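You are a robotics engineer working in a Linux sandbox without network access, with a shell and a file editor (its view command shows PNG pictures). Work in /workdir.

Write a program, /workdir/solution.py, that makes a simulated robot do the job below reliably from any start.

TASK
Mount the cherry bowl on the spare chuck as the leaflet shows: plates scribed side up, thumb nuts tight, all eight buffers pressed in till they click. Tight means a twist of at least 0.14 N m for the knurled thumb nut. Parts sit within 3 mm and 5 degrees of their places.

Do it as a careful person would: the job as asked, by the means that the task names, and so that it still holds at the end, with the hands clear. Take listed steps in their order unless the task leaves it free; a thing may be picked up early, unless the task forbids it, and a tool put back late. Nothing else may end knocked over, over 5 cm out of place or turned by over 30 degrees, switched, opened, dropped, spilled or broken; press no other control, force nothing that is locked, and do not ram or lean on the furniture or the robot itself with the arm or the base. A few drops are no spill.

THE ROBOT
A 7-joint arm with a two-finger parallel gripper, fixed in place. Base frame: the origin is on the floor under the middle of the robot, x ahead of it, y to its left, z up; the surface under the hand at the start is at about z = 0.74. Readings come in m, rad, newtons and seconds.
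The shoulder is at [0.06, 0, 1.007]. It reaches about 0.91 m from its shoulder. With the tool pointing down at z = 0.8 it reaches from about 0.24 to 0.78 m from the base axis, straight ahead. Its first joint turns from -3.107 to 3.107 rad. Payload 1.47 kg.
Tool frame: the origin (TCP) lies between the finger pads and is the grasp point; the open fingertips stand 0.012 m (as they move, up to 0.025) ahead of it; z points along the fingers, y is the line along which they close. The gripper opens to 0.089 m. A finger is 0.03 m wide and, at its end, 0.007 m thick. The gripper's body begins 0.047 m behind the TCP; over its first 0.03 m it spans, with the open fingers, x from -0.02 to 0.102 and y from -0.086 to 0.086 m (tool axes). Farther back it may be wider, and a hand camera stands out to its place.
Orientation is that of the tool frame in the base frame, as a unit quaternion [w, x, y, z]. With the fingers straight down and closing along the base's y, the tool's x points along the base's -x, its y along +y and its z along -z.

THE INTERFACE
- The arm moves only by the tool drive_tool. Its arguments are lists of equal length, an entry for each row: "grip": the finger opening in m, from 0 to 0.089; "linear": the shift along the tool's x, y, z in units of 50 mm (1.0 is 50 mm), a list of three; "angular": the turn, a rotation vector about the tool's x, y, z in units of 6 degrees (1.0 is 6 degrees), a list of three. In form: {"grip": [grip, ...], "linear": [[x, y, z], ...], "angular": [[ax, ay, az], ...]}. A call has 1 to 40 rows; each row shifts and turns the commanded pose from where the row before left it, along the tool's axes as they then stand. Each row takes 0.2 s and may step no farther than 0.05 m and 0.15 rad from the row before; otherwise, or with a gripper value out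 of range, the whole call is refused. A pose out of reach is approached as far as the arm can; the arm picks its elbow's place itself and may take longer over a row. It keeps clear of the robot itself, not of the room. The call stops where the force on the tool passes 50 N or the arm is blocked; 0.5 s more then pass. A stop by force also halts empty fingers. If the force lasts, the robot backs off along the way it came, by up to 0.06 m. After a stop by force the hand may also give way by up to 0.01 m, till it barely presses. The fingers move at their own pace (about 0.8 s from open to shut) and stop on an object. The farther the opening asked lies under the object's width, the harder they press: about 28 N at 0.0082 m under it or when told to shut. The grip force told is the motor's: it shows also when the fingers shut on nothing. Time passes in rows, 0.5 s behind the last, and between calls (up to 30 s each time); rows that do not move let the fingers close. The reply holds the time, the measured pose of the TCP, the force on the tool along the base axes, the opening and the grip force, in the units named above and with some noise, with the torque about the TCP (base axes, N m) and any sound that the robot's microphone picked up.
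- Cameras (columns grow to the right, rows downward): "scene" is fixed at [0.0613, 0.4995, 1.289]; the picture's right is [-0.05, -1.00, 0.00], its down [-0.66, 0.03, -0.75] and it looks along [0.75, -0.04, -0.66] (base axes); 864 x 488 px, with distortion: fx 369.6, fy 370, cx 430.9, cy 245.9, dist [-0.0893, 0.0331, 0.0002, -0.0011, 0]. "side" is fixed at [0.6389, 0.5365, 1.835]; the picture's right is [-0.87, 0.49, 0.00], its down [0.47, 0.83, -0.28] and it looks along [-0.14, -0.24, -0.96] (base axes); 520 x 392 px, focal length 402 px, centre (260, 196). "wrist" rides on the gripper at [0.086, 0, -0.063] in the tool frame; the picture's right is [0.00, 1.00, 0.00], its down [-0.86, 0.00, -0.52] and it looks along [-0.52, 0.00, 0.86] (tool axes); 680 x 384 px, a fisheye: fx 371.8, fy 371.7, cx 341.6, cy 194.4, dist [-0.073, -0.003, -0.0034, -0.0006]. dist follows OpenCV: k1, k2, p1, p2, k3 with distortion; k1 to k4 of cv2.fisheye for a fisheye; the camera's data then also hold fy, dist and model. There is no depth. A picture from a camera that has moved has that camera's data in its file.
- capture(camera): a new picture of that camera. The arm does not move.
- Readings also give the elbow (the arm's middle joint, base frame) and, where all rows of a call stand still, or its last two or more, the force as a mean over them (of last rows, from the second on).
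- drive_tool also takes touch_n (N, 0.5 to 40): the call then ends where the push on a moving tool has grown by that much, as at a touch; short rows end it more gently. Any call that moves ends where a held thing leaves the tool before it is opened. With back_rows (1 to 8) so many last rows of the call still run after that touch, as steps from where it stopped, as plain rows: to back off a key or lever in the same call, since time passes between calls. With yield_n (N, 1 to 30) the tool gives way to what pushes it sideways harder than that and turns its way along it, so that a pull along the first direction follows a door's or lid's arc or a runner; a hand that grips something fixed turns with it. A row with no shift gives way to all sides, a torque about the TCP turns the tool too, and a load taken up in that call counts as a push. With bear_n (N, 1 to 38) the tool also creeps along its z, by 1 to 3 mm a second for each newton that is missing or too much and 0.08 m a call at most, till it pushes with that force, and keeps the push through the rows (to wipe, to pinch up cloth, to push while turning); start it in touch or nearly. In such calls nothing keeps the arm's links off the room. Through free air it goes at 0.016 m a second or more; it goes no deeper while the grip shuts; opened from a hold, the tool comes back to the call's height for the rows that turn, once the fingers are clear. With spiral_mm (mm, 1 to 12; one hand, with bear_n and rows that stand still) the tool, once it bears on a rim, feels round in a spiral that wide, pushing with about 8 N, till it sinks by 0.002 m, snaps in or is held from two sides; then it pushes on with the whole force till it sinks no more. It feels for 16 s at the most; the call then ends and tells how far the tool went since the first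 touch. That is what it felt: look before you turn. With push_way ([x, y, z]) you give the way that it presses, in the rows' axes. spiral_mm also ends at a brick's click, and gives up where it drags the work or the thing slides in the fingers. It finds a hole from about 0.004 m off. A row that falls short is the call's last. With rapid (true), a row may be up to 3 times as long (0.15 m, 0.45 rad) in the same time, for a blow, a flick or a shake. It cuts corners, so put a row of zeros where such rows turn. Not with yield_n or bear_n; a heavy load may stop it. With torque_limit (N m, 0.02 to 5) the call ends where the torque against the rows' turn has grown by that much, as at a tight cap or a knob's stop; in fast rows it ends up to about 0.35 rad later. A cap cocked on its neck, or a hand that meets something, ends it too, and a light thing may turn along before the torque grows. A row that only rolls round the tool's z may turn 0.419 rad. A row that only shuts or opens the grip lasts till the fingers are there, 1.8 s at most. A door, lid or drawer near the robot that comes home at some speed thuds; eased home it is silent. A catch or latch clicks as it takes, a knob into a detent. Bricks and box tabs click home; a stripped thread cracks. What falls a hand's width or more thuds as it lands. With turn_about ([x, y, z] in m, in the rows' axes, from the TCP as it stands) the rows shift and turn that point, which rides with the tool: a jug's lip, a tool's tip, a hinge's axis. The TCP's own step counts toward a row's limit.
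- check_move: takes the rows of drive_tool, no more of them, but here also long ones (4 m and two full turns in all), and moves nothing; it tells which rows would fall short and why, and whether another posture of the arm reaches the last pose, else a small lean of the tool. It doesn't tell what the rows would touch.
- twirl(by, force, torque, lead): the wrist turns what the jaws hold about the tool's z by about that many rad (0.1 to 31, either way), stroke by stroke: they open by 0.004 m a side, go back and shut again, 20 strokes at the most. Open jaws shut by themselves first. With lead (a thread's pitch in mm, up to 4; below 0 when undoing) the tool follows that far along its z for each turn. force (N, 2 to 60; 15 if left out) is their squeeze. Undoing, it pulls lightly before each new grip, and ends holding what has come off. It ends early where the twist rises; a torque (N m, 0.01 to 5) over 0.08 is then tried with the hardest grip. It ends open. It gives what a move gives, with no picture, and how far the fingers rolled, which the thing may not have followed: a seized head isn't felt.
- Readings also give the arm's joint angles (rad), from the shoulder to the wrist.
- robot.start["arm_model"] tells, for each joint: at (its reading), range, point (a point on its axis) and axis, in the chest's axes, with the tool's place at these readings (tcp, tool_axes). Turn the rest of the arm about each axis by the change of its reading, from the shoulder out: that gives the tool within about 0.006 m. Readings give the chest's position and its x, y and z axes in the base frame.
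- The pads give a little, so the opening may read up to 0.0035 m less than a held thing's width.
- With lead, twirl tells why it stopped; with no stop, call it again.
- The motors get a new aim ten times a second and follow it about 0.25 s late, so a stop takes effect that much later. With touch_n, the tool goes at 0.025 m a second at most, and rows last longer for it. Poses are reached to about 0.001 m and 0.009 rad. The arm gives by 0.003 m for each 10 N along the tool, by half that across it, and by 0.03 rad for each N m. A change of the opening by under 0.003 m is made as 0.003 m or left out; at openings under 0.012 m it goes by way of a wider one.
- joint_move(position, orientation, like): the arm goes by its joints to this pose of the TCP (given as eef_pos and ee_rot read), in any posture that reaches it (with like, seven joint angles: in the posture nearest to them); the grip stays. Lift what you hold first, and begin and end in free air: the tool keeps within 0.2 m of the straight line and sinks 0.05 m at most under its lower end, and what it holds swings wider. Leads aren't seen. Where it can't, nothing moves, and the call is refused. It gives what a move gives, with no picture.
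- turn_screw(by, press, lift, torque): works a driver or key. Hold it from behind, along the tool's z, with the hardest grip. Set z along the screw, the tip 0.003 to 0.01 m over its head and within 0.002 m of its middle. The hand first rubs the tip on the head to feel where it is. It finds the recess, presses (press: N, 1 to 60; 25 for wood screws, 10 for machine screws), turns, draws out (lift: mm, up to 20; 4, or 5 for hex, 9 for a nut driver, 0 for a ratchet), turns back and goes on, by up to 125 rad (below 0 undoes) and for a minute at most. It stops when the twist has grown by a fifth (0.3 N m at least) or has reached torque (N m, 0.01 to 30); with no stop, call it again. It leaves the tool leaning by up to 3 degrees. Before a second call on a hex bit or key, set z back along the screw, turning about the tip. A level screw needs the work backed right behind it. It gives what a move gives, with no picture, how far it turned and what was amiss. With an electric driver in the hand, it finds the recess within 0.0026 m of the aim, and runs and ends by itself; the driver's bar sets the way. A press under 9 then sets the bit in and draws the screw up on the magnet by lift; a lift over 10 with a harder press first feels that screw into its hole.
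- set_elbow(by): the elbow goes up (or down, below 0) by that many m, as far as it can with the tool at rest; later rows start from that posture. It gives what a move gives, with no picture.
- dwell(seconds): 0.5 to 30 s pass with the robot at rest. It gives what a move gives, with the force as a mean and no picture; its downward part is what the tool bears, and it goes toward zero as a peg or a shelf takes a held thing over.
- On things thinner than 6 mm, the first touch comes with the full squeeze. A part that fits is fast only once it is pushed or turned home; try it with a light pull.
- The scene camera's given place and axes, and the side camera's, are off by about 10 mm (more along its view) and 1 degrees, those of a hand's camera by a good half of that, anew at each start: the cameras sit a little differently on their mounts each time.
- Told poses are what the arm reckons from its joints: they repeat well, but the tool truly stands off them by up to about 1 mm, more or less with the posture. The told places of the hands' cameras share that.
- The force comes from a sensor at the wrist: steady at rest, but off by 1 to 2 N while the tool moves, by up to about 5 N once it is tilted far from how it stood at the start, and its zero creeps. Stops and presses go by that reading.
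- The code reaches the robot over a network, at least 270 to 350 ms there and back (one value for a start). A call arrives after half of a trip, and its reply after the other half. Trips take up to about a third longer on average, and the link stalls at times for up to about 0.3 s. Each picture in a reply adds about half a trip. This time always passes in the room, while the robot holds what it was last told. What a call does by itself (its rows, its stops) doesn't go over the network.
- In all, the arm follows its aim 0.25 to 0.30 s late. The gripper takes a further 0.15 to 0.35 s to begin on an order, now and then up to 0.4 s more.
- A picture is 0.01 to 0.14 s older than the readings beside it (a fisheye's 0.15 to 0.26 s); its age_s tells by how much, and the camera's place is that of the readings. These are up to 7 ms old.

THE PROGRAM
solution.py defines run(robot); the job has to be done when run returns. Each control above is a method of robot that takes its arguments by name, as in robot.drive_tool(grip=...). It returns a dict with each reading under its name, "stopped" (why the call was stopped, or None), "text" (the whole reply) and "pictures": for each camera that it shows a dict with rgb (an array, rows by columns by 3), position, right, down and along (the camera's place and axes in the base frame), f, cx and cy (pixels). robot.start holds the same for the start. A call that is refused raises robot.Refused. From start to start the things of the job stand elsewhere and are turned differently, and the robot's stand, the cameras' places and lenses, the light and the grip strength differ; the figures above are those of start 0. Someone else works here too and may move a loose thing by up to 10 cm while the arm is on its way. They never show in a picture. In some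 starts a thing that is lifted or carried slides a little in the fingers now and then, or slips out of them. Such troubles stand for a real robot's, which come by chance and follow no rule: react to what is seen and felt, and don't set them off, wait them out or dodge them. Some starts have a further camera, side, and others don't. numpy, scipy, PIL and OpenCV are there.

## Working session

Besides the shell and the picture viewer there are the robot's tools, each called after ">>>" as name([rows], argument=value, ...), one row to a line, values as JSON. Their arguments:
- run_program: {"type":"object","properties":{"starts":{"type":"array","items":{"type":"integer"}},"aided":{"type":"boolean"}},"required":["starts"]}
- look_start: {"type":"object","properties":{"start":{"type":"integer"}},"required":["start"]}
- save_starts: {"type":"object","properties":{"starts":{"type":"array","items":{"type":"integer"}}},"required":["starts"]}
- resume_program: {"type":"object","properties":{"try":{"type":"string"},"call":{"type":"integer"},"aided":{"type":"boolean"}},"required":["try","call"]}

Start 0 reads:
time: 0.0
eef_pos: [0.4144, 0.3368, 1.0415]
ee_rot: [0.0, 0.0, 1.0, 0.0]
contact_force: [0.0, 0.0, 0.0]
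moment: [0.0, 0.0, 0.0]
finger_gap: 0.0888
gripper_force: 0.1
joint angles: [0.73, 0.031, 0.03, 1.789, -0.002, 1.319, -2.381]
elbow: [0.1052, 0.0419, 1.2982]
chest position: [-0.0, 0.0, 1.0071]
chest axes: [[1.0, 0.0, 0.0], [0.0, 1.0, 0.0], [0.0, 0.0, 1.0]]
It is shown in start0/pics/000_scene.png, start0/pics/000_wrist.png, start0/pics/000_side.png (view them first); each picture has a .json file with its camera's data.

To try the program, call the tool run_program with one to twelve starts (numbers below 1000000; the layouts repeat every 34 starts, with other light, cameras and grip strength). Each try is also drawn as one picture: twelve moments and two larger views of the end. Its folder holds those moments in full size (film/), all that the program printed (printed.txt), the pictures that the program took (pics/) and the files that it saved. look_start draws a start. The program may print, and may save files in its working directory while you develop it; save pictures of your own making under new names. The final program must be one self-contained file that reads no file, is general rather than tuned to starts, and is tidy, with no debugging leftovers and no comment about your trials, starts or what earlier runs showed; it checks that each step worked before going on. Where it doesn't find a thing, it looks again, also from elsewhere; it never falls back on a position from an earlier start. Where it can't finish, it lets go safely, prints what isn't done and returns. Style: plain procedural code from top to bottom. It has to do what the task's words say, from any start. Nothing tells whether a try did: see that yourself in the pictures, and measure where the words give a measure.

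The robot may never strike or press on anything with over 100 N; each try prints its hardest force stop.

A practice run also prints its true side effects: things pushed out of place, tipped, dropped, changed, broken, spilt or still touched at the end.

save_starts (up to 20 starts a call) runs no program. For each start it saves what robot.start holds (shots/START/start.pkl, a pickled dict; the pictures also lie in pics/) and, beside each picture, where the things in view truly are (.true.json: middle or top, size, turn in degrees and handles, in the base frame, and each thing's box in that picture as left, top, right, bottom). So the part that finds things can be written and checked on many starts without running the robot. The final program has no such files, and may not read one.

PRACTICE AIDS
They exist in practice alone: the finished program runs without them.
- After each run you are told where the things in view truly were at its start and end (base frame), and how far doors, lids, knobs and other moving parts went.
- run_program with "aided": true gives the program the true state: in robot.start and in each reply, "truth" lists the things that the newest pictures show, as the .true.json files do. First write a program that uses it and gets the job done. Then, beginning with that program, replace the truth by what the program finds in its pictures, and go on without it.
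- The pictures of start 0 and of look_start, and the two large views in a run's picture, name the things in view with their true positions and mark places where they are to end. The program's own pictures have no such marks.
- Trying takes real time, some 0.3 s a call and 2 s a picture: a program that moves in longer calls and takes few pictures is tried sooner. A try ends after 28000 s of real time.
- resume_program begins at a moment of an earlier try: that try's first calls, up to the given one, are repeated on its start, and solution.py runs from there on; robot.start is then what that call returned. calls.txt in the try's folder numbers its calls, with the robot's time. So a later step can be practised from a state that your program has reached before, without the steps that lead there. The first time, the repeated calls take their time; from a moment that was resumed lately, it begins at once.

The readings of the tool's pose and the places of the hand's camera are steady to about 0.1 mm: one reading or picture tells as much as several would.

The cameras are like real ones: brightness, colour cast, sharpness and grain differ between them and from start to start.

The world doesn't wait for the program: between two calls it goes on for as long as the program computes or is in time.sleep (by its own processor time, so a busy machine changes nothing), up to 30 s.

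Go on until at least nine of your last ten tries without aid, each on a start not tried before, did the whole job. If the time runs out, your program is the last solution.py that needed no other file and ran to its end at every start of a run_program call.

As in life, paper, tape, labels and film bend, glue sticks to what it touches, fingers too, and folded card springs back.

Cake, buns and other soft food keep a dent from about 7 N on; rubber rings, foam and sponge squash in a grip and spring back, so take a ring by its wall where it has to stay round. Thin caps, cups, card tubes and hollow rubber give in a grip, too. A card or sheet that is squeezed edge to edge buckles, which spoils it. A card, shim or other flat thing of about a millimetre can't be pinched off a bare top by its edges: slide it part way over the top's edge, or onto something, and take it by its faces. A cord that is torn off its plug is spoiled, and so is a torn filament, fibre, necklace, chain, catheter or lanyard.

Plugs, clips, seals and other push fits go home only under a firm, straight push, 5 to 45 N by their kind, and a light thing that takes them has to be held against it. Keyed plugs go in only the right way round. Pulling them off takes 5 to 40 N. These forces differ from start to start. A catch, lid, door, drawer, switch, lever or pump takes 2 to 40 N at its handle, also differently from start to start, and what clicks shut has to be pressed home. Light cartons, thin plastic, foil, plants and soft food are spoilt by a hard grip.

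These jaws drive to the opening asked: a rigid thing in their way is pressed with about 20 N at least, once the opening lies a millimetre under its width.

```bash
cd /workdir; ls -laR . | head -50; cat start0/pics/*.json; nproc; free -g; python3 -c "import cv2, scipy, numpy; print(cv2.__version__, scipy.__version__, numpy.__version__)"
```

```text
.:
total 16
drwxr-xr-x  4 agent agent 4096 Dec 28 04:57 .
drwxr-xr-x 22 root  root  4096 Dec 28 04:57 ..
drwxr-xr-x  2 agent agent 4096 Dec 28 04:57 pics
drwxr-xr-x  3 agent agent 4096 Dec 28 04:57 start0

./pics:
total 8
drwxr-xr-x 2 agent agent 4096 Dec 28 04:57 .
drwxr-xr-x 4 agent agent 4096 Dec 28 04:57 ..

./start0:
total 12
drwxr-xr-x 3 agent agent 4096 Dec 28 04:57 .
drwxr-xr-x 4 agent agent 4096 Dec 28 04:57 ..
drwxr-xr-x 2 agent agent 4096 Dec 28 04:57 pics

./start0/pics:
total 1340
drwxr-xr-x 2 agent agent   4096 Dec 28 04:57 .
drwxr-xr-x 3 agent agent   4096 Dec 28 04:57 ..
-rw-r--r-- 1 agent agent    277 Jan  1  1970 000_scene.json
-rw-r--r-- 1 agent agent 614931 Jan  1  1970 000_scene.png
-rw-r--r-- 1 agent agent    197 Jan  1  1970 000_side.json
-rw-r--r-- 1 agent agent 353509 Jan  1  1970 000_side.png
-rw-r--r-- 1 agent agent    266 Jan  1  1970 000_wrist.json
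-rw-r--r-- 1 agent agent 374103 Jan  1  1970 000_wrist.png
{"position": [0.0613, 0.4995, 1.289], "right": [-0.0491, -0.9988, 0.0], "down": [-0.6623, 0.0326, -0.7485], "along": [0.7476, -0.0368, -0.6631], "f": 369.6, "cx": 430.9, "cy": 245.9, "fy": 370.0, "dist": [-0.0893, 0.0331, 0.0002, -0.0011, 0], "model": "radial", "age_s": 0.114}{"position": [0.6389, 0.5365, 1.835], "right": [-0.8694, 0.4941, 0.0], "down": [0.4742, 0.8342, -0.2815], "along": [-0.1391, -0.2447, -0.9596], "f": 402.1, "cx": 260.0, "cy": 196.0, "age_s": 0.132}{"position": [0.3275, 0.3365, 1.1044], "right": [0.0002, 1.0, -0.001], "down": [0.856, 0.0003, 0.517], "along": [0.517, -0.001, -0.856], "f": 371.8, "cx": 341.6, "cy": 194.4, "fy": 371.7, "dist": [-0.073, -0.003, -0.0034, -0.0006], "model": "fisheye", "age_s": 0.17}2
               total        used        free      shared  buff/cache   available
Mem:               3           0           3           0           0           3
Swap:              0           0           0
4.12.0 1.16.1 2.3.5
```

View /workdir/start0/pics/000_scene.png

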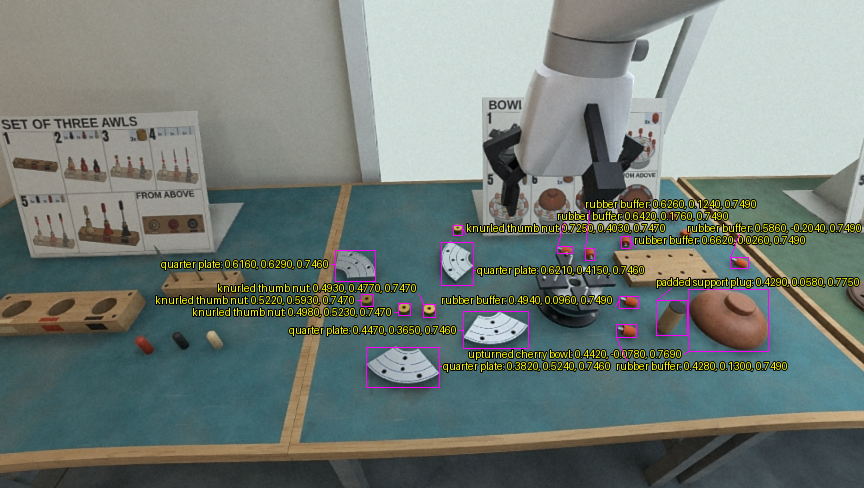

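View /workdir/start0/pics/000_wrist.png

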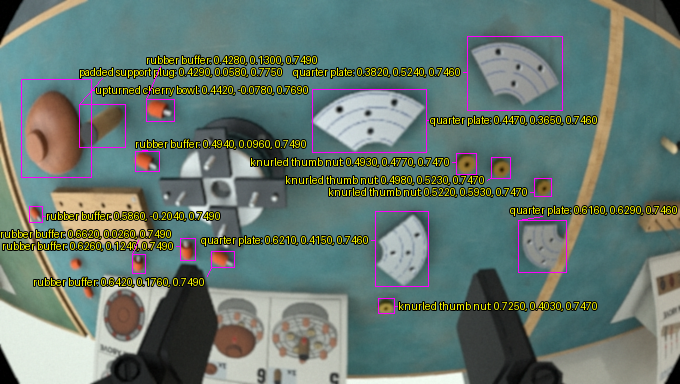

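View /workdir/start0/pics/000_side.png

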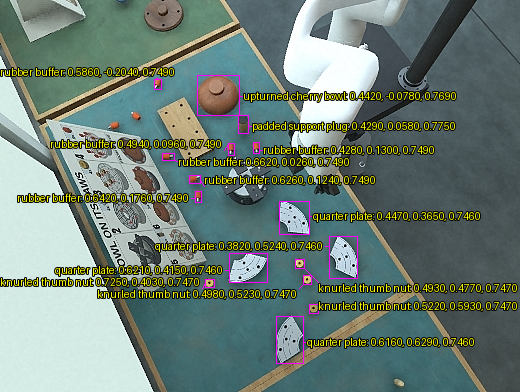

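>>> save_starts(starts=[0,1,2,3,4,5,6,7,8,9,10,11,12,13,14,15,16,17,18,19])

```text
shots/0: start.pkl, pics/000_scene.true.json, pics/000_wrist.true.json, pics/000_side.true.json
shots/1: start.pkl, pics/000_scene.true.json, pics/000_wrist.true.json, pics/000_side.true.json
shots/2: start.pkl, pics/000_scene.true.json, pics/000_wrist.true.json, pics/000_side.true.json
shots/3: start.pkl, pics/000_scene.true.json, pics/000_wrist.true.json, pics/000_side.true.json
shots/4: start.pkl, pics/000_scene.true.json, pics/000_wrist.true.json, pics/000_side.true.json
shots/5: start.pkl, pics/000_scene.true.json, pics/000_wrist.true.json, pics/000_side.true.json
shots/6: start.pkl, pics/000_scene.true.json, pics/000_wrist.true.json, pics/000_side.true.json
shots/7: start.pkl, pics/000_scene.true.json, pics/000_wrist.true.json, pics/000_side.true.json
shots/8: start.pkl, pics/000_scene.true.json, pics/000_wrist.true.json, pics/000_side.true.json
shots/9: start.pkl, pics/000_scene.true.json, pics/000_wrist.true.json, pics/000_side.true.json
shots/10: start.pkl, pics/000_scene.true.json, pics/000_wrist.true.json, pics/000_side.true.json
shots/11: start.pkl, pics/000_scene.true.json, pics/000_wrist.true.json, pics/000_side.true.json
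shots/12: start.pkl, pics/000_scene.true.json, pics/000_wrist.true.json, pics/000_side.true.json
shots/13: start.pkl, pics/000_scene.true.json, pics/000_wrist.true.json, pics/000_side.true.json
shots/14: start.pkl, pics/000_scene.true.json, pics/000_wrist.true.json, pics/000_side.true.json
shots/15: start.pkl, pics/000_scene.true.json, pics/000_wrist.true.json, pics/000_side.true.json
shots/16: start.pkl, pics/000_scene.true.json, pics/000_wrist.true.json, pics/000_side.true.json
shots/17: start.pkl, pics/000_scene.true.json, pics/000_wrist.true.json, pics/000_side.true.json
shots/18: start.pkl, pics/000_scene.true.json, pics/000_wrist.true.json, pics/000_side.true.json
shots/19: start.pkl, pics/000_scene.true.json, pics/000_wrist.true.json, pics/000_side.true.json
```

>>> save_starts(starts=[20,21,22,23,24,25,26,27,28,29,30,31,32,33])

```text
shots/20: start.pkl, pics/000_scene.true.json, pics/000_wrist.true.json, pics/000_side.true.json
shots/21: start.pkl, pics/000_scene.true.json, pics/000_wrist.true.json, pics/000_side.true.json
shots/22: start.pkl, pics/000_scene.true.json, pics/000_wrist.true.json, pics/000_side.true.json
shots/23: start.pkl, pics/000_scene.true.json, pics/000_wrist.true.json, pics/000_side.true.json
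shots/24: start.pkl, pics/000_scene.true.json, pics/000_wrist.true.json, pics/000_side.true.json
shots/25: start.pkl, pics/000_scene.true.json, pics/000_wrist.true.json, pics/000_side.true.json
shots/26: start.pkl, pics/000_scene.true.json, pics/000_wrist.true.json, pics/000_side.true.json
shots/27: start.pkl, pics/000_scene.true.json, pics/000_wrist.true.json, pics/000_side.true.json
shots/28: start.pkl, pics/000_scene.true.json, pics/000_wrist.true.json, pics/000_side.true.json
shots/29: start.pkl, pics/000_scene.true.json, pics/000_wrist.true.json, pics/000_side.true.json
shots/30: start.pkl, pics/000_scene.true.json, pics/000_wrist.true.json, pics/000_side.true.json
shots/31: start.pkl, pics/000_scene.true.json, pics/000_wrist.true.json, pics/000_side.true.json
shots/32: start.pkl, pics/000_scene.true.json, pics/000_wrist.true.json, pics/000_side.true.json
shots/33: start.pkl, pics/000_scene.true.json, pics/000_wrist.true.json, pics/000_side.true.json
```

```bash
cd /workdir; ls -R shots/0; cat shots/0/pics/000_scene.true.json; echo; python3 -c "
import pickle
s=pickle.load(open('shots/0/start.pkl','rb'))
for k,v in s.items():
    if k!='pictures': print(k,':',v)
for k,v in s['pictures'].items():
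    print(k,{a:(b if a!='rgb' else b.shape) for a,b in v.items()})
"
```

```text
shots/0:
pics
start.pkl

shots/0/pics:
000_scene.json
000_scene.png
000_scene.true.json
000_side.json
000_side.png
000_side.true.json
000_wrist.json
000_wrist.png
000_wrist.true.json
{"time_s": 0.0, "things": [{"name": "quarter plate", "centre": [0.447, 0.365, 0.746], "size": [0.064, 0.118, 0.012], "yaw": -171.0, "tilt": 0, "foot_top_z": [0.74, 0.752], "box": [463, 311, 528, 348]}, {"name": "quarter plate", "centre": [0.621, 0.415, 0.746], "size": [0.064, 0.118, 0.012], "yaw": 91.0, "tilt": 0, "foot_top_z": [0.74, 0.752], "box": [441, 242, 473, 285]}, {"name": "quarter plate", "centre": [0.382, 0.524, 0.746], "size": [0.064, 0.118, 0.012], "yaw": 170.0, "tilt": 0, "foot_top_z": [0.74, 0.752], "box": [366, 347, 439, 387]}, {"name": "quarter plate", "centre": [0.616, 0.629, 0.746], "size": [0.064, 0.118, 0.012], "yaw": -44.0, "tilt": 0, "foot_top_z": [0.74, 0.752], "box": [335, 250, 375, 281]}, {"name": "padded support plug", "centre": [0.429, 0.058, 0.775], "size": [0.028, 0.028, 0.07], "yaw": 59.0, "tilt": 0, "foot_top_z": [0.74, 0.81], "box": [656, 300, 687, 335]}, {"name": "upturned cherry bowl", "centre": [0.442, -0.078, 0.769], "size": [0.128, 0.128, 0.058], "yaw": -168.0, "tilt": 0, "foot_top_z": [0.74, 0.797], "box": [688, 289, 768, 351]}, {"name": "knurled thumb nut", "centre": [0.493, 0.477, 0.747], "size": [0.022, 0.022, 0.014], "yaw": 128.0, "tilt": 0, "foot_top_z": [0.74, 0.754], "box": [423, 304, 435, 317]}, {"name": "knurled thumb nut", "centre": [0.725, 0.403, 0.747], "size": [0.022, 0.022, 0.014], "yaw": 126.0, "tilt": 0, "foot_top_z": [0.74, 0.754], "box": [453, 225, 462, 235]}, {"name": "knurled thumb nut", "centre": [0.498, 0.523, 0.747], "size": [0.022, 0.022, 0.014], "yaw":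 138.0, "tilt": 0, "foot_top_z": [0.74, 0.754], "box": [398, 303, 410, 315]}, {"name": "knurled thumb nut", "centre": [0.522, 0.593, 0.747], "size": [0.022, 0.022, 0.014], "yaw": -39.0, "tilt": 0, "foot_top_z": [0.74, 0.754], "box": [361, 294, 373, 306]}, {"name": "rubber buffer", "centre": [0.494, 0.096, 0.749], "size": [0.018, 0.018, 0.031], "yaw": -119.0, "tilt": 90, "foot_top_z": [0.74, 0.758], "box": [619, 296, 638, 308]}, {"name": "rubber buffer", "centre": [0.642, 0.176, 0.749], "size": [0.018, 0.018, 0.031], "yaw": -118.0, "tilt": 90, "foot_top_z": [0.74, 0.758], "box": [557, 246, 572, 253]}, {"name": "rubber buffer", "centre": [0.626, 0.124, 0.749], "size": [0.018, 0.018, 0.031], "yaw": -9.0, "tilt": 90, "foot_top_z": [0.74, 0.758], "box": [585, 248, 594, 260]}, {"name": "rubber buffer", "centre": [0.662, 0.026, 0.749], "size": [0.018, 0.018, 0.031], "yaw": -27.0, "tilt": 90, "foot_top_z": [0.74, 0.758], "box": [621, 236, 630, 248]}, {"name": "rubber buffer", "centre": [0.428, 0.13, 0.749], "size": [0.018, 0.018, 0.031], "yaw": -111.0, "tilt": 90, "foot_top_z": [0.74, 0.758], "box": [616, 324, 636, 337]}, {"name": "rubber buffer", "centre": [0.586, -0.204, 0.749], "size": [0.018, 0.018, 0.031], "yaw": -140.0, "tilt": 90, "foot_top_z": [0.74, 0.758], "box": [730, 257, 748, 268]}]}
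stopped : None
text : time: 0.0
eef_pos: [0.4144, 0.3368, 1.0415]
ee_rot: [0.0, 0.0, 1.0, 0.0]
contact_force: [0.0, 0.0, 0.0]
moment: [0.0, 0.0, 0.0]
finger_gap: 0.0888
gripper_force: 0.1
joint angles: [0.73, 0.031, 0.03, 1.789, -0.002, 1.319, -2.381]
elbow: [0.1052, 0.0419, 1.2982]
chest position: [-0.0, 0.0, 1.0071]
chest axes: [[1.0, 0.0, 0.0], [0.0, 1.0, 0.0], [0.0, 0.0, 1.0]]
time : 0.0
eef_pos : [0.4144, 0.3368, 1.0415]
ee_rot : [0.0, 0.0, 1.0, 0.0]
contact_force : [0.0, 0.0, 0.0]
moment : [0.0, 0.0, 0.0]
finger_gap : 0.0888
gripper_force : 0.1
joint angles : [0.73, 0.031, 0.03, 1.789, -0.002, 1.319, -2.381]
elbow : [0.1052, 0.0419, 1.2982]
chest position : [-0.0, 0.0, 1.0071]
chest axes : [[1.0, 0.0, 0.0], [0.0, 1.0, 0.0], [0.0, 0.0, 1.0]]
arm_model : {'at': [0.73025, 0.03211, 0.03037, 1.78966, -0.00105, 1.31964, -2.38045], 'range': [[-3.05433, 3.05433], [-2.02458, 2.05949], [-3.05433, 3.05433], [-0.05236, 3.15905], [-3.05433, 3.05433], [-1.65806, 3.10669], [-3.05433, 3.05433]], 'point': [[0.06, 0.0, 0.0], [0.06, 0.0, 0.0], [0.067, 0.0063, 0.2928], [0.105, 0.0425, 0.2912], [0.3593, 0.2844, 0.2812], [0.3593, 0.2844, 0.2812], [0.4144, 0.3368, 0.1842]], 'axis': [[0.0, 0.0, 1.0], [-0.667, 0.745, 0.0], [0.0239, 0.0214, 0.9995], [-0.6893, 0.7245, 0.001], [0.7016, 0.6679, -0.2484], [-0.6895, 0.7243, -0.0001], [0.0002, 0.0001, -1.0]], 'slides': [False, False, False, False, False, False, False], 'tcp': [0.4144, 0.3368, 0.0344], 'tool_axes': [[-1.0, 0.0003, -0.0002], [0.0003, 1.0, 0.0001], [0.0002, 0.0001, -1.0]]}
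scene {'position': array([0.0613, 0.4995, 1.289 ]), 'right': array([-0.0491, -0.9988,  0.    ]), 'down': array([-0.6623,  0.0326, -0.7485]), 'along': array([ 0.7476, -0.0368, -0.6631]), 'f': 369.6, 'cx': 430.9, 'cy': 245.9, 'fy': 370.0, 'dist': array([-0.0893,  0.0331,  0.0002, -0.0011,  0.    ]), 'model': 'radial', 'age_s': 0.114, 'rgb': (488, 864, 3)}
wrist {'position': array([0.3275, 0.3365, 1.1044]), 'right': array([ 2.e-04,  1.e+00, -1.e-03]), 'down': array([8.56e-01, 3.00e-04, 5.17e-01]), 'along': array([ 0.517, -0.001, -0.856]), 'f': 371.8, 'cx': 341.6, 'cy': 194.4, 'fy': 371.7, 'dist': array([-0.073 , -0.003 , -0.0034, -0.0006]), 'model': 'fisheye', 'age_s': 0.17, 'rgb': (384, 680, 3)}
side {'position': array([0.6389, 0.5365, 1.835 ]), 'right': array([-0.8694,  0.4941,  0.    ]), 'down': array([ 0.4742,  0.8342, -0.2815]), 'along': array([-0.1391, -0.2447, -0.9596]), 'f': 402.1, 'cx': 260.0, 'cy': 196.0, 'age_s': 0.132, 'rgb': (392, 520, 3)}
```

```bash
cd /workdir; mkdir -p tmp; python3 -c "
import pickle, numpy as np, cv2
from PIL import Image
ims=[]
for i in range(34):
    s=pickle.load(open(f'shots/{i}/start.pkl','rb'))
    print(i,s['eef_pos'],s['ee_rot'],list(s['pictures']),s['pictures']['scene']['position'],s['pictures']['scene']['along'], s['chest position'])
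    im=s['pictures']['scene']['rgb'].copy()
    cv2.putText(im,str(i),(10,30),0,1,(255,0,0),2)
    ims.append(im)
for k in range(0,34,6):
    g=ims[k:k+6]
    while len(g)<6: g.append(np.zeros_like(ims[0]))
    Image.fromarray(np.vstack([np.hstack(g[j:j+2]) for j in (0,2,4)])).save(f'tmp/sc{k}.png')
"
```

```text
0 [0.4144, 0.3368, 1.0415] [0.0, 0.0, 1.0, 0.0] ['scene', 'wrist', 'side'] [0.0613 0.4995 1.289 ] [ 0.7476 -0.0368 -0.6631] [-0.0, 0.0, 1.0071]
1 [0.4278, 0.0032, 1.0365] [0.0, 0.0, 1.0, 0.0] ['scene', 'wrist', 'side'] [0.2183 0.6413 1.4467] [-0.1104 -0.5768 -0.8094] [0.0, 0.0001, 1.007]
2 [0.4232, -0.0554, 1.0639] [0.001, 0.0, 1.0, 0.001] ['scene', 'wrist', 'side'] [0.3966 0.4944 1.4455] [-0.2243 -0.3767 -0.8988] [-0.0001, -0.0002, 1.007]
3 [0.3061, 0.3411, 1.074] [0.0, 0.0, 1.0, -0.001] ['scene', 'wrist', 'side'] [0.4014 0.497  1.4442] [ 0.0951 -0.1986 -0.9755] [-0.0002, -0.0, 1.007]
4 [0.4474, -0.0672, 1.1018] [0.0, 0.0, 1.0, 0.0] ['scene', 'wrist', 'side'] [0.058  0.6403 1.29  ] [ 0.5267 -0.6401 -0.5593] [-0.0, 0.0001, 1.0071]
5 [0.4783, -0.1773, 1.0878] [0.0, 0.0, 1.0, 0.001] ['scene', 'wrist', 'side'] [0.2308 0.498  1.4487] [ 0.7175 -0.1354 -0.6832] [0.0002, -0.0002, 1.0071]
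6 [0.4553, 0.0359, 1.0169] [0.0, -0.001, 1.0, 0.0] ['scene', 'wrist', 'side'] [ 0.0585 -0.6404  1.291 ] [ 0.5626  0.6342 -0.5303] [0.0003, -0.0, 1.007]
7 [0.0655, 0.4454, 1.0289] [0.0, 0.0, 1.0, 0.0] ['scene', 'wrist', 'side'] [0.3985 0.6479 1.4441] [-0.1035 -0.1388 -0.9849] [-0.0, -0.0002, 1.007]
8 [0.1109, 0.3614, 1.0602] [0.0, 0.001, 1.0, -0.001] ['scene', 'wrist', 'side'] [0.3986 0.6445 1.4451] [-0.0953 -0.3671 -0.9253] [-0.0, 0.0001, 1.0071]
9 [0.4606, 0.0551, 1.1157] [0.0, 0.0, 1.0, 0.0] ['scene', 'wrist', 'side'] [0.2225 0.5037 1.2846] [ 0.1689  0.2462 -0.9544] [-0.0002, -0.0001, 1.0072]
10 [0.4834, -0.0288, 1.0222] [0.0, 0.0, 1.0, -0.001] ['scene', 'wrist', 'side'] [0.0517 0.6395 1.2882] [ 0.1137 -0.6917 -0.7131] [0.0002, -0.0001, 1.007]
11 [0.4372, -0.0735, 1.0296] [0.001, -0.002, 1.0, -0.002] ['scene', 'wrist', 'side'] [0.0594 0.4958 1.4479] [ 0.6203 -0.2802 -0.7326] [-0.0001, -0.0001, 1.0071]
12 [0.4196, 0.3304, 1.0328] [0.0, 0.0, 1.0, 0.0] ['scene', 'wrist', 'side'] [ 0.2266 -0.6393  1.2907] [ 0.4369  0.7096 -0.5528] [0.0, 0.0001, 1.0071]
13 [0.4362, 0.0981, 1.0943] [0.0, 0.0, 1.0, 0.0] ['scene', 'wrist', 'side'] [ 0.2302 -0.497   1.4483] [ 0.6757  0.1981 -0.71  ] [-0.0002, 0.0002, 1.0072]
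14 [0.4261, -0.2176, 1.1] [-0.001, -0.001, 1.0, 0.0] ['scene', 'wrist', 'side'] [0.2246 0.6402 1.4485] [ 0.3098 -0.6528 -0.6913] [-0.0, 0.0, 1.007]
15 [0.391, -0.0708, 1.059] [0.0, 0.0, 1.0, 0.0] ['scene', 'wrist', 'side'] [0.2252 0.4914 1.2878] [ 0.3469 -0.5705 -0.7445] [0.0, 0.0001, 1.007]
16 [0.2871, 0.4032, 1.0293] [0.0, 0.0, 1.0, 0.0] ['scene', 'wrist', 'side'] [0.4052 0.648  1.4448] [ 0.3376 -0.1324 -0.932 ] [-0.0001, 0.0001, 1.007]
17 [0.3862, 0.0617, 1.109] [-0.001, 0.0, 1.0, 0.0] ['scene', 'wrist', 'side'] [ 0.2199 -0.4859  1.2936] [-0.0124  0.9345 -0.3559] [0.0, 0.0, 1.0071]
18 [0.0385, -0.4248, 1.066] [-0.001, -0.001, 1.0, 0.0] ['scene', 'wrist', 'side'] [ 0.0586 -0.5042  1.2873] [ 0.5698 -0.278  -0.7733] [0.0001, 0.0001, 1.0071]
19 [0.2631, 0.3082, 1.047] [0.0, 0.001, 1.0, -0.001] ['scene', 'wrist', 'side'] [ 0.3965 -0.495   1.4452] [-0.236   0.3255 -0.9156] [-0.0, 0.0, 1.0071]
20 [0.0638, 0.4011, 1.0352] [0.0, -0.001, 1.0, -0.001] ['scene', 'wrist', 'side'] [0.3991 0.6422 1.4461] [-0.0595 -0.5193 -0.8525] [-0.0001, 0.0002, 1.007]
21 [0.4061, 0.2402, 1.0573] [0.002, -0.002, 1.0, 0.0] ['scene', 'wrist', 'side'] [0.0611 0.6431 1.2884] [ 0.6607 -0.4098 -0.6289] [0.0002, -0.0, 1.0071]
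22 [0.4197, 0.3059, 1.0606] [0.0, 0.0, 1.0, 0.0] ['scene', 'wrist', 'side'] [0.3969 0.6414 1.287 ] [-0.2092 -0.5706 -0.7941] [-0.0, -0.0002, 1.007]
23 [0.3181, -0.3286, 1.0975] [0.0, 0.0, 1.0, 0.0] ['scene', 'wrist', 'side'] [ 0.4037 -0.4907  1.2877] [ 0.249   0.6155 -0.7478] [0.0001, -0.0, 1.007]
24 [0.3841, -0.0706, 1.1036] [0.0, -0.001, 1.0, 0.0] ['scene', 'wrist', 'side'] [0.2259 0.4898 1.2895] [ 0.3874 -0.6776 -0.6251] [-0.0001, -0.0001, 1.007]
25 [0.4351, 0.2877, 1.109] [0.0, 0.0, 1.0, 0.0] ['scene', 'wrist', 'side'] [0.2189 0.6381 1.4396] [-0.0474 -0.5183 -0.8539] [0.0001, -0.0001, 1.0068]
26 [0.1503, 0.4084, 1.0409] [0.0, 0.0, 1.0, 0.0] ['scene', 'wrist', 'side'] [0.3975 0.498  1.2843] [-0.1692 -0.1352 -0.9763] [0.0001, 0.0001, 1.0069]
27 [0.3447, 0.1469, 1.0374] [-0.002, -0.001, 1.0, 0.0] ['scene', 'wrist', 'side'] [ 0.0624 -0.4982  1.2907] [ 0.825   0.1217 -0.5518] [-0.0001, 0.0, 1.0069]
28 [0.3868, -0.1028, 1.1131] [0.0, 0.0, 1.0, 0.0] ['scene', 'wrist', 'side'] [ 0.2223 -0.4959  1.4446] [ 0.156   0.2674 -0.9509] [-0.0001, 0.0, 1.007]
29 [0.3982, -0.0933, 1.059] [-0.001, -0.001, 1.0, -0.002] ['scene', 'wrist', 'side'] [0.4045 0.6444 1.4458] [ 0.2964 -0.3752 -0.8783] [0.0, 0.0002, 1.0071]
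30 [0.384, 0.0302, 1.1081] [0.0, 0.0, 1.0, 0.0] ['scene', 'wrist', 'side'] [0.2284 0.4978 1.4467] [ 0.5561 -0.1464 -0.8181] [0.0, -0.0, 1.0068]
31 [0.2789, -0.3014, 1.0958] [0.0, 0.0, 1.0, 0.0] ['scene', 'wrist', 'side'] [0.0562 0.4917 1.448 ] [ 0.4088 -0.5468 -0.7307] [0.0001, -0.0001, 1.0071]
32 [0.1702, 0.3615, 1.0557] [0.0, 0.0, 1.0, 0.0] ['scene', 'wrist', 'side'] [0.0473 0.6431 1.4459] [-0.1765 -0.4605 -0.8699] [0.0001, -0.0, 1.007]
33 [0.4401, 0.198, 1.0142] [0.001, 0.0, 1.0, 0.0] ['scene', 'wrist', 'side'] [0.2177 0.6439 1.4454] [-0.1561 -0.4043 -0.9012] [-0.0001, -0.0001, 1.007]
```

View /workdir/tmp/sc0.png

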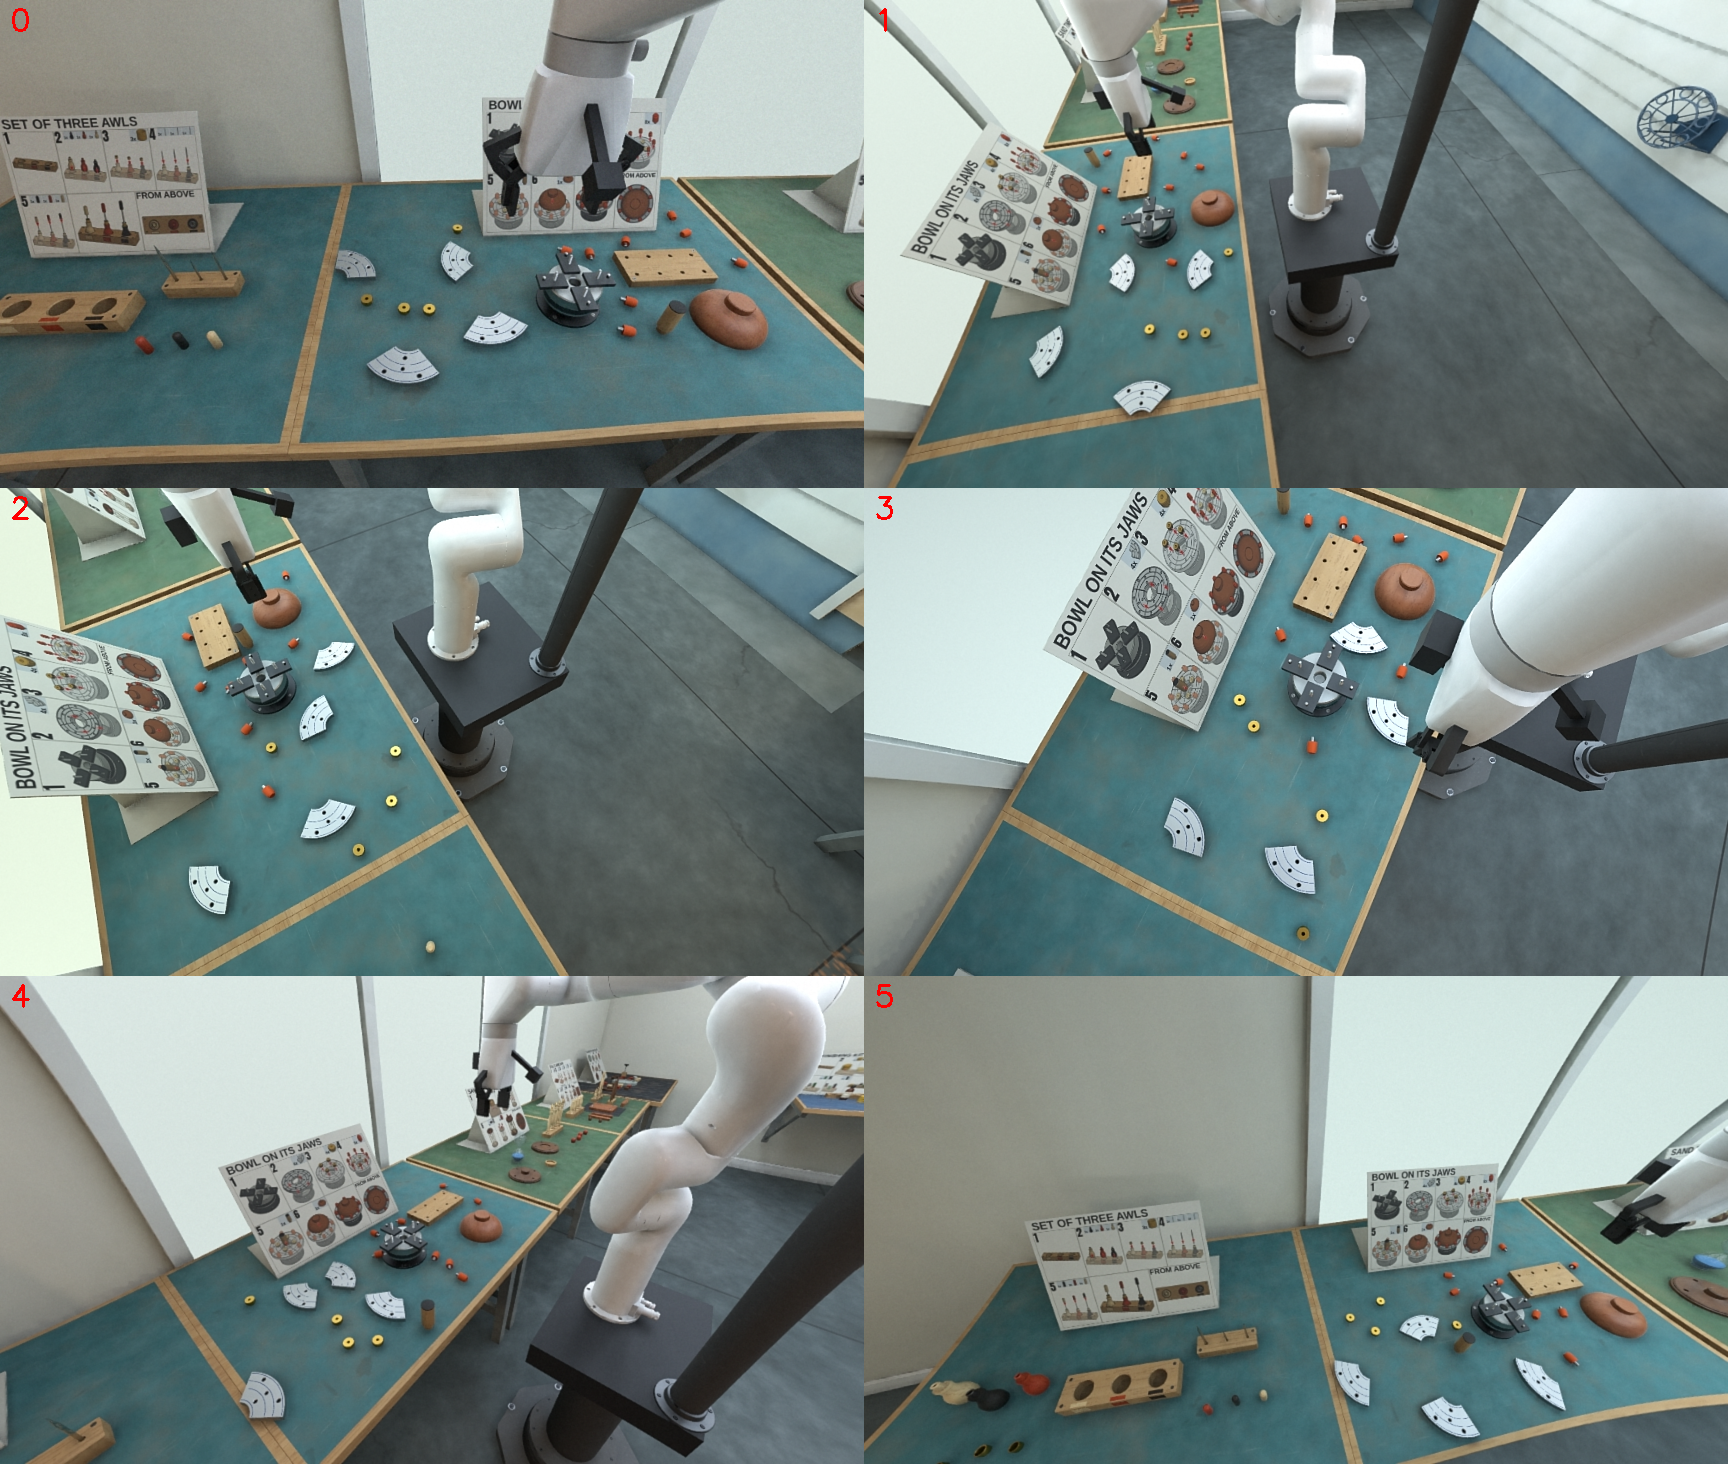

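View /workdir/tmp/sc6.png

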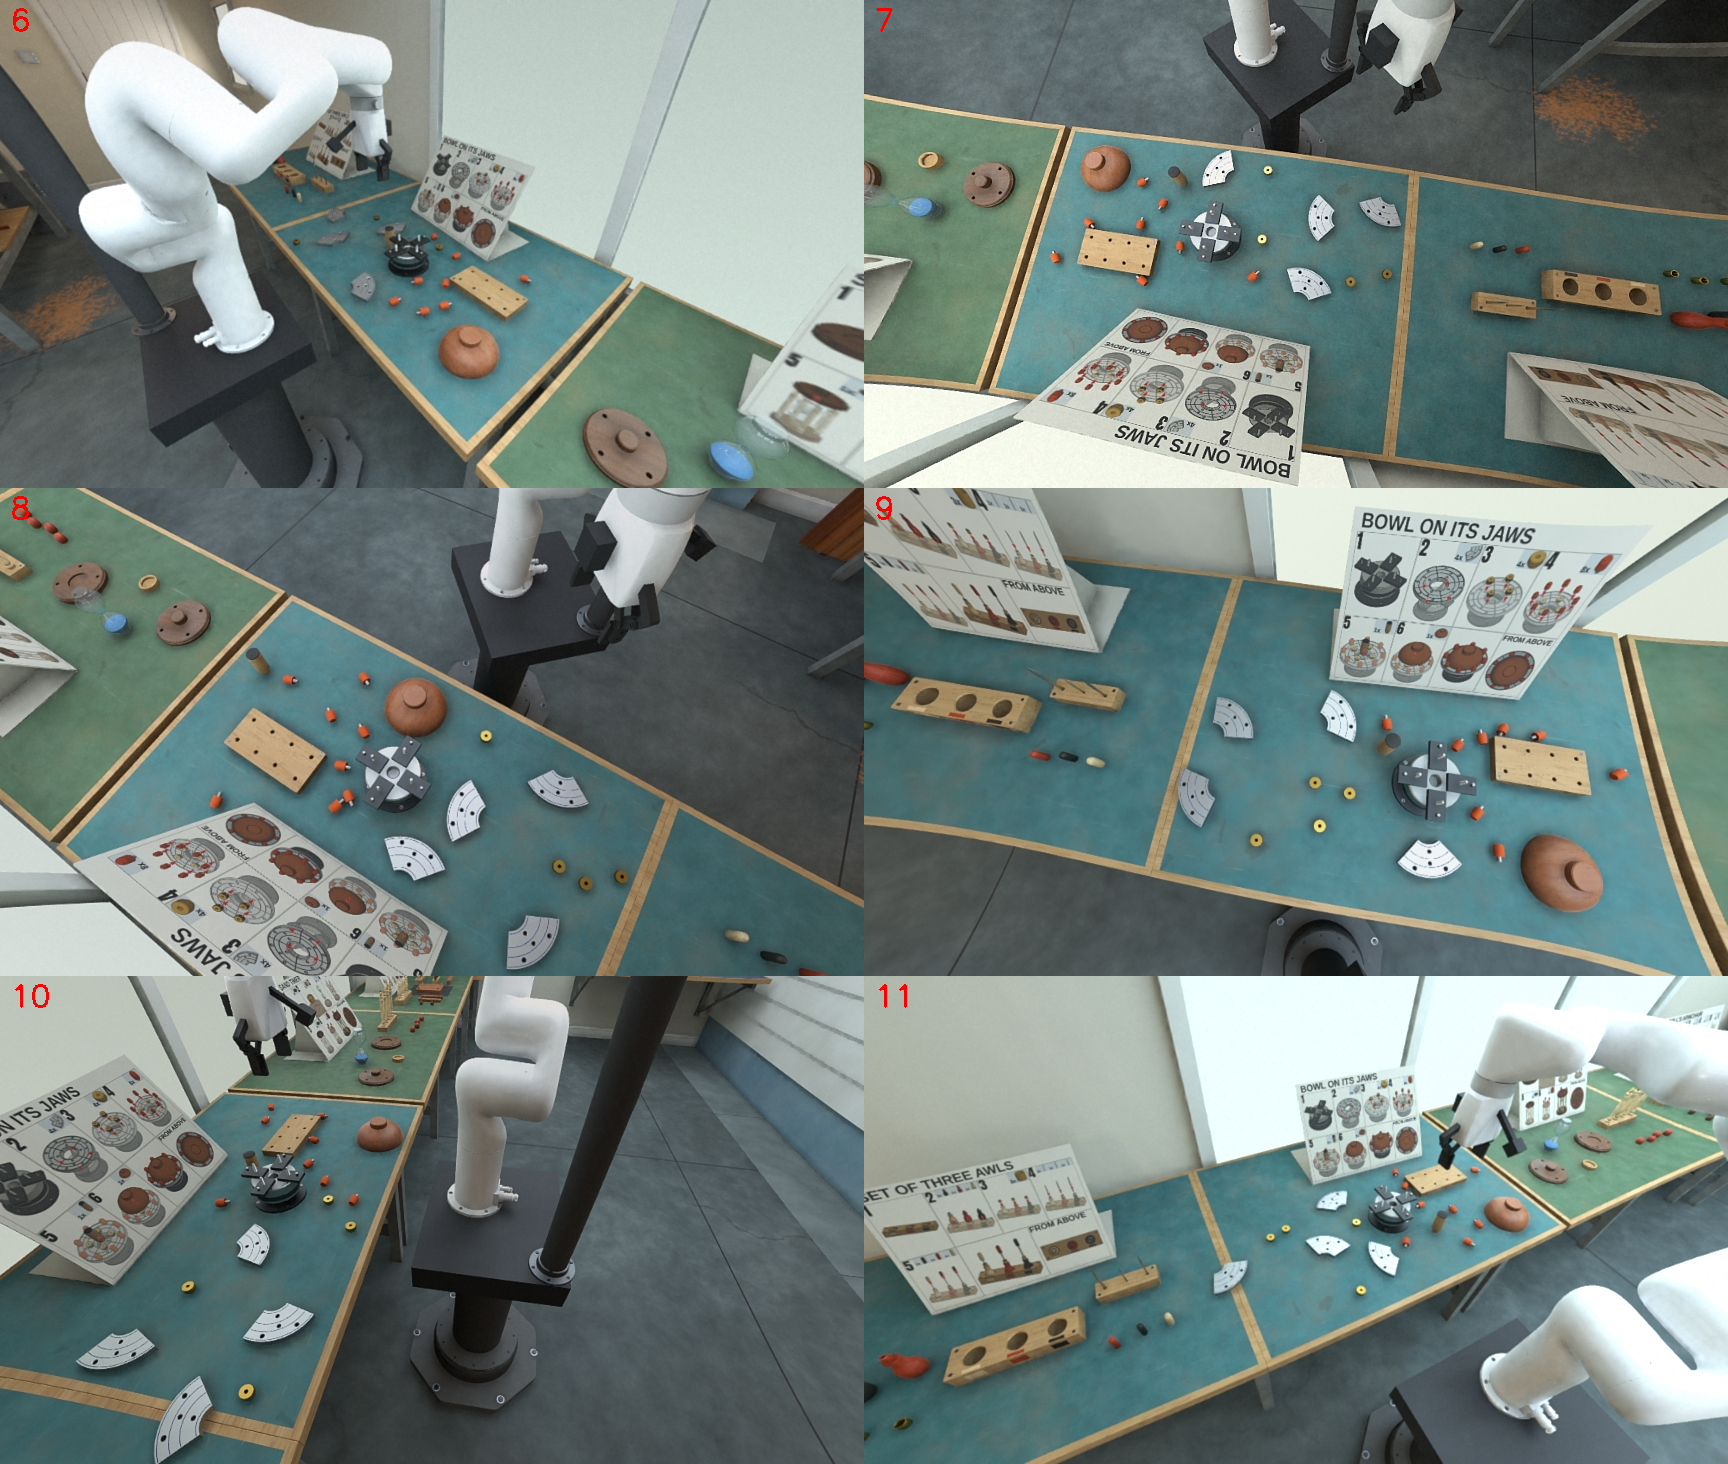

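```bash
cd /workdir; python3 -c "
import json,glob,collections
for i in range(34):
    T={}
    for c in ('scene','wrist','side'):
        for t in json.load(open(f'shots/{i}/pics/000_{c}.true.json'))['things']:
            T[(t['name'],tuple(t['centre']))]=t
    cnt=collections.Counter((t['name'].split()[-1],t['tilt']) for t in T.values())
    import numpy as np
    r=[np.hypot(*t['centre'][:2]) for t in T.values()]
    a=[np.degrees(np.arctan2(t['centre'][1],t['centre'][0])) for t in T.values()]
    print(i,dict(cnt),'r %.2f %.2f'%(min(r),max(r)),'a %.0f %.0f'%(min(a),max(a)), min(t['foot_top_z'][0] for t in T.values()))
"
```

```text
0 {('plate', 0): 4, ('plug', 0): 1, ('bowl', 0): 1, ('nut', 0): 4, ('buffer', 90): 6} r 0.43 0.88 a -19 54 0.74
1 {('plate', 0): 4, ('plug', 0): 1, ('bowl', 0): 1, ('nut', 0): 4, ('buffer', 90): 6} r 0.33 0.80 a -38 43 0.74
2 {('plate', 0): 4, ('plug', 0): 1, ('bowl', 0): 1, ('nut', 0): 4, ('buffer', 90): 6} r 0.35 0.79 a -51 37 0.74
3 {('plate', 0): 4, ('plug', 0): 1, ('bowl', 0): 1, ('nut', 0): 4, ('buffer', 90): 6} r 0.35 0.83 a -20 66 0.74
4 {('plate', 0): 4, ('plug', 0): 1, ('bowl', 0): 1, ('nut', 0): 4, ('buffer', 70): 1, ('buffer', 90): 5} r 0.41 0.88 a -19 52 0.737
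5 {('plate', 0): 4, ('plug', 0): 1, ('bowl', 0): 1, ('nut', 0): 4, ('buffer', 90): 6} r 0.35 0.77 a -43 39 0.74
6 {('plate', 0): 4, ('plug', 0): 1, ('bowl', 0): 1, ('nut', 0): 4, ('buffer', 90): 6} r 0.35 0.64 a -42 44 0.74
7 {('plate', 0): 4, ('plug', 0): 1, ('bowl', 0): 1, ('nut', 0): 4, ('buffer', 90): 6} r 0.42 0.76 a 7 81 0.74
8 {('plate', 0): 4, ('plug', 0): 1, ('bowl', 0): 1, ('nut', 0): 4, ('buffer', 90): 6} r 0.45 0.86 a 11 84 0.738
9 {('plate', 0): 4, ('plug', 0): 1, ('bowl', 0): 1, ('nut', 0): 4, ('buffer', 90): 6} r 0.47 0.79 a 14 82 0.74
10 {('plate', 0): 4, ('plug', 0): 1, ('bowl', 0): 1, ('nut', 0): 4, ('buffer', 90): 6} r 0.33 0.79 a -31 54 0.74
11 {('plate', 0): 4, ('plug', 0): 1, ('bowl', 0): 1, ('nut', 0): 4, ('buffer', 90): 6} r 0.41 0.75 a -41 39 0.74
12 {('plate', 0): 4, ('plug', 0): 1, ('bowl', 0): 1, ('nut', 0): 4, ('buffer', 90): 6} r 0.36 0.74 a -32 54 0.738
13 {('plate', 0): 4, ('plug', 0): 1, ('bowl', 0): 1, ('nut', 0): 4, ('buffer', 90): 6} r 0.40 0.79 a -47 42 0.739
14 {('plate', 0): 4, ('plug', 0): 1, ('bowl', 0): 1, ('nut', 0): 4, ('buffer', 90): 6} r 0.36 0.79 a -46 54 0.74
15 {('plate', 0): 4, ('plug', 0): 1, ('bowl', 0): 1, ('nut', 0): 4, ('buffer', 90): 6} r 0.36 0.83 a -37 47 0.738
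16 {('plate', 0): 4, ('plug', 0): 1, ('bowl', 0): 1, ('nut', 0): 4, ('buffer', 90): 6} r 0.38 0.87 a 0 77 0.74
17 {('plate', 0): 4, ('plug', 0): 1, ('bowl', 0): 1, ('nut', 0): 4, ('buffer', 90): 6} r 0.43 0.85 a 12 87 0.74
18 {('plate', 0): 4, ('plug', 0): 1, ('bowl', 0): 1, ('nut', 0): 4, ('buffer', 90): 6} r 0.47 0.87 a -78 -3 0.74
19 {('plate', 0): 4, ('plug', 0): 1, ('bowl', 0): 1, ('nut', 0): 4, ('buffer', 90): 6} r 0.34 0.77 a -26 52 0.74
20 {('plate', 0): 4, ('plug', 0): 1, ('bowl', 0): 1, ('nut', 0): 4, ('buffer', 90): 6} r 0.36 0.80 a 5 91 0.74
21 {('plate', 0): 4, ('plug', 0): 1, ('bowl', 0): 1, ('nut', 0): 4, ('buffer', 90): 6} r 0.30 0.65 a -34 61 0.74
22 {('plate', 0): 4, ('plug', 0): 1, ('bowl', 0): 1, ('nut', 0): 4, ('buffer', 90): 6} r 0.37 0.81 a 15 92 0.74
23 {('plate', 0): 4, ('plug', 0): 1, ('bowl', 0): 1, ('nut', 0): 4, ('buffer', 90): 6} r 0.34 0.76 a -51 41 0.737
24 {('plate', 0): 4, ('plug', 0): 1, ('bowl', 0): 1, ('nut', 0): 4, ('buffer', 90): 6} r 0.27 0.63 a -56 41 0.74
25 {('plate', 0): 4, ('plug', 0): 1, ('bowl', 0): 1, ('nut', 0): 4, ('buffer', 90): 6} r 0.39 0.77 a -2 78 0.736
26 {('plate', 0): 4, ('plug', 0): 1, ('bowl', 0): 1, ('nut', 0): 4, ('buffer', 90): 6} r 0.42 0.88 a -8 82 0.74
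27 {('plate', 0): 4, ('plug', 0): 1, ('bowl', 0): 1, ('nut', 0): 4, ('buffer', 90): 6} r 0.38 0.79 a -38 46 0.74
28 {('plate', 0): 4, ('plug', 0): 1, ('bowl', 0): 1, ('nut', 0): 4, ('buffer', 90): 6} r 0.42 0.79 a -85 -10 0.74
29 {('plate', 0): 4, ('plug', 0): 1, ('bowl', 0): 1, ('nut', 0): 4, ('buffer', 90): 6} r 0.38 0.93 a 1 79 0.74
30 {('plate', 0): 4, ('plug', 0): 1, ('bowl', 0): 1, ('nut', 0): 4, ('buffer', 90): 6} r 0.48 0.92 a 7 68 0.74
31 {('plate', 0): 4, ('plug', 0): 1, ('bowl', 0): 1, ('nut', 0): 4, ('buffer', 90): 6} r 0.30 0.66 a -35 44 0.74
32 {('plate', 0): 4, ('plug', 0): 1, ('bowl', 0): 1, ('nut', 0): 4, ('buffer', 90): 6} r 0.43 0.87 a -1 79 0.74
33 {('plate', 0): 4, ('plug', 0): 1, ('bowl', 0): 1, ('nut', 0): 4, ('buffer', 90): 6} r 0.47 0.84 a 3 63 0.74
```

```bash
cd /workdir; cat > solution.py <<'EOF'
import numpy as np, pickle, time
from scipy.spatial.transform import Rotation as Rot

S = {}
def rot(r):
    q = r["ee_rot"]; return Rot.from_quat([q[1], q[2], q[3], q[0]]).as_matrix()

def down(yaw, pitch=0.0):
    return (Rot.from_euler("z", yaw, degrees=True) * Rot.from_euler("y", 180 - pitch, degrees=True)).as_matrix()

def go(robot, p, R, grip=0.089, **kw):
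    r = S["r"]; p0 = np.array(r["eef_pos"]); R0 = rot(r)
    rv = Rot.from_matrix(R0.T @ R).as_rotvec(); d = np.array(p) - p0
    n = int(max(1, np.ceil(np.linalg.norm(d) / 0.04), np.ceil(np.linalg.norm(rv) / 0.13)))
    lin, ang = [], []
    Rc = R0
    for i in range(n):
        lin.append((Rc.T @ d / n / 0.05).tolist()); ang.append((rv / n / np.radians(6)).tolist())
        Rc = Rc @ Rot.from_rotvec(rv / n).as_matrix()
    t = time.time()
    r = robot.drive_tool(grip=[grip] * n, linear=lin, angular=ang, **kw)
    S["r"] = r
    print("go", np.round(p, 4), r["eef_pos"], np.degrees(Rot.from_matrix(R.T @ rot(r)).as_rotvec()).round(2), r["stopped"], list(r.get("pictures", {})), round(time.time() - t, 2))
    return r

def snap(robot, name):
    t = time.time()
    r = robot.capture(camera="wrist")
    pickle.dump(r, open(name + ".pkl", "wb"))
    print(name, time.time() - t)
    return r

def cam_at(robot, target, dist, yaw, pitch):
    R = down(yaw, pitch)
    al = R @ np.array([-0.517, 0, 0.856])
    c = np.array(target) - al * dist
    return go(robot, c - R @ np.array([0.086, 0, -0.063]), R)

def run(robot):
    S["r"] = robot.start
    print(robot.start["truth"] if "truth" in robot.start else None)
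    print([a for a in dir(robot) if not a.startswith("_")])
    r = go(robot, [0.45, 0.2, 1.04], down(0))
    print(r["text"]); print(r.keys())
    r = snap(robot, "a"); print(r["text"]); print(r.keys())
    cam_at(robot, [0.76, 0.15, 0.85], 0.3, 0, 30); snap(robot, "b")
    cam_at(robot, [0.52, 0.215, 0.79], 0.22, 0, 0); snap(robot, "c")
    cam_at(robot, [0.52, 0.215, 0.79], 0.22, 0, -31); snap(robot, "d")
    cam_at(robot, [0.447, 0.365, 0.75], 0.2, 0, -31); snap(robot, "e")
    cam_at(robot, [0.46, 0.11, 0.75], 0.22, 0, -20); snap(robot, "f")
EOF
```

```text
(no output)
```

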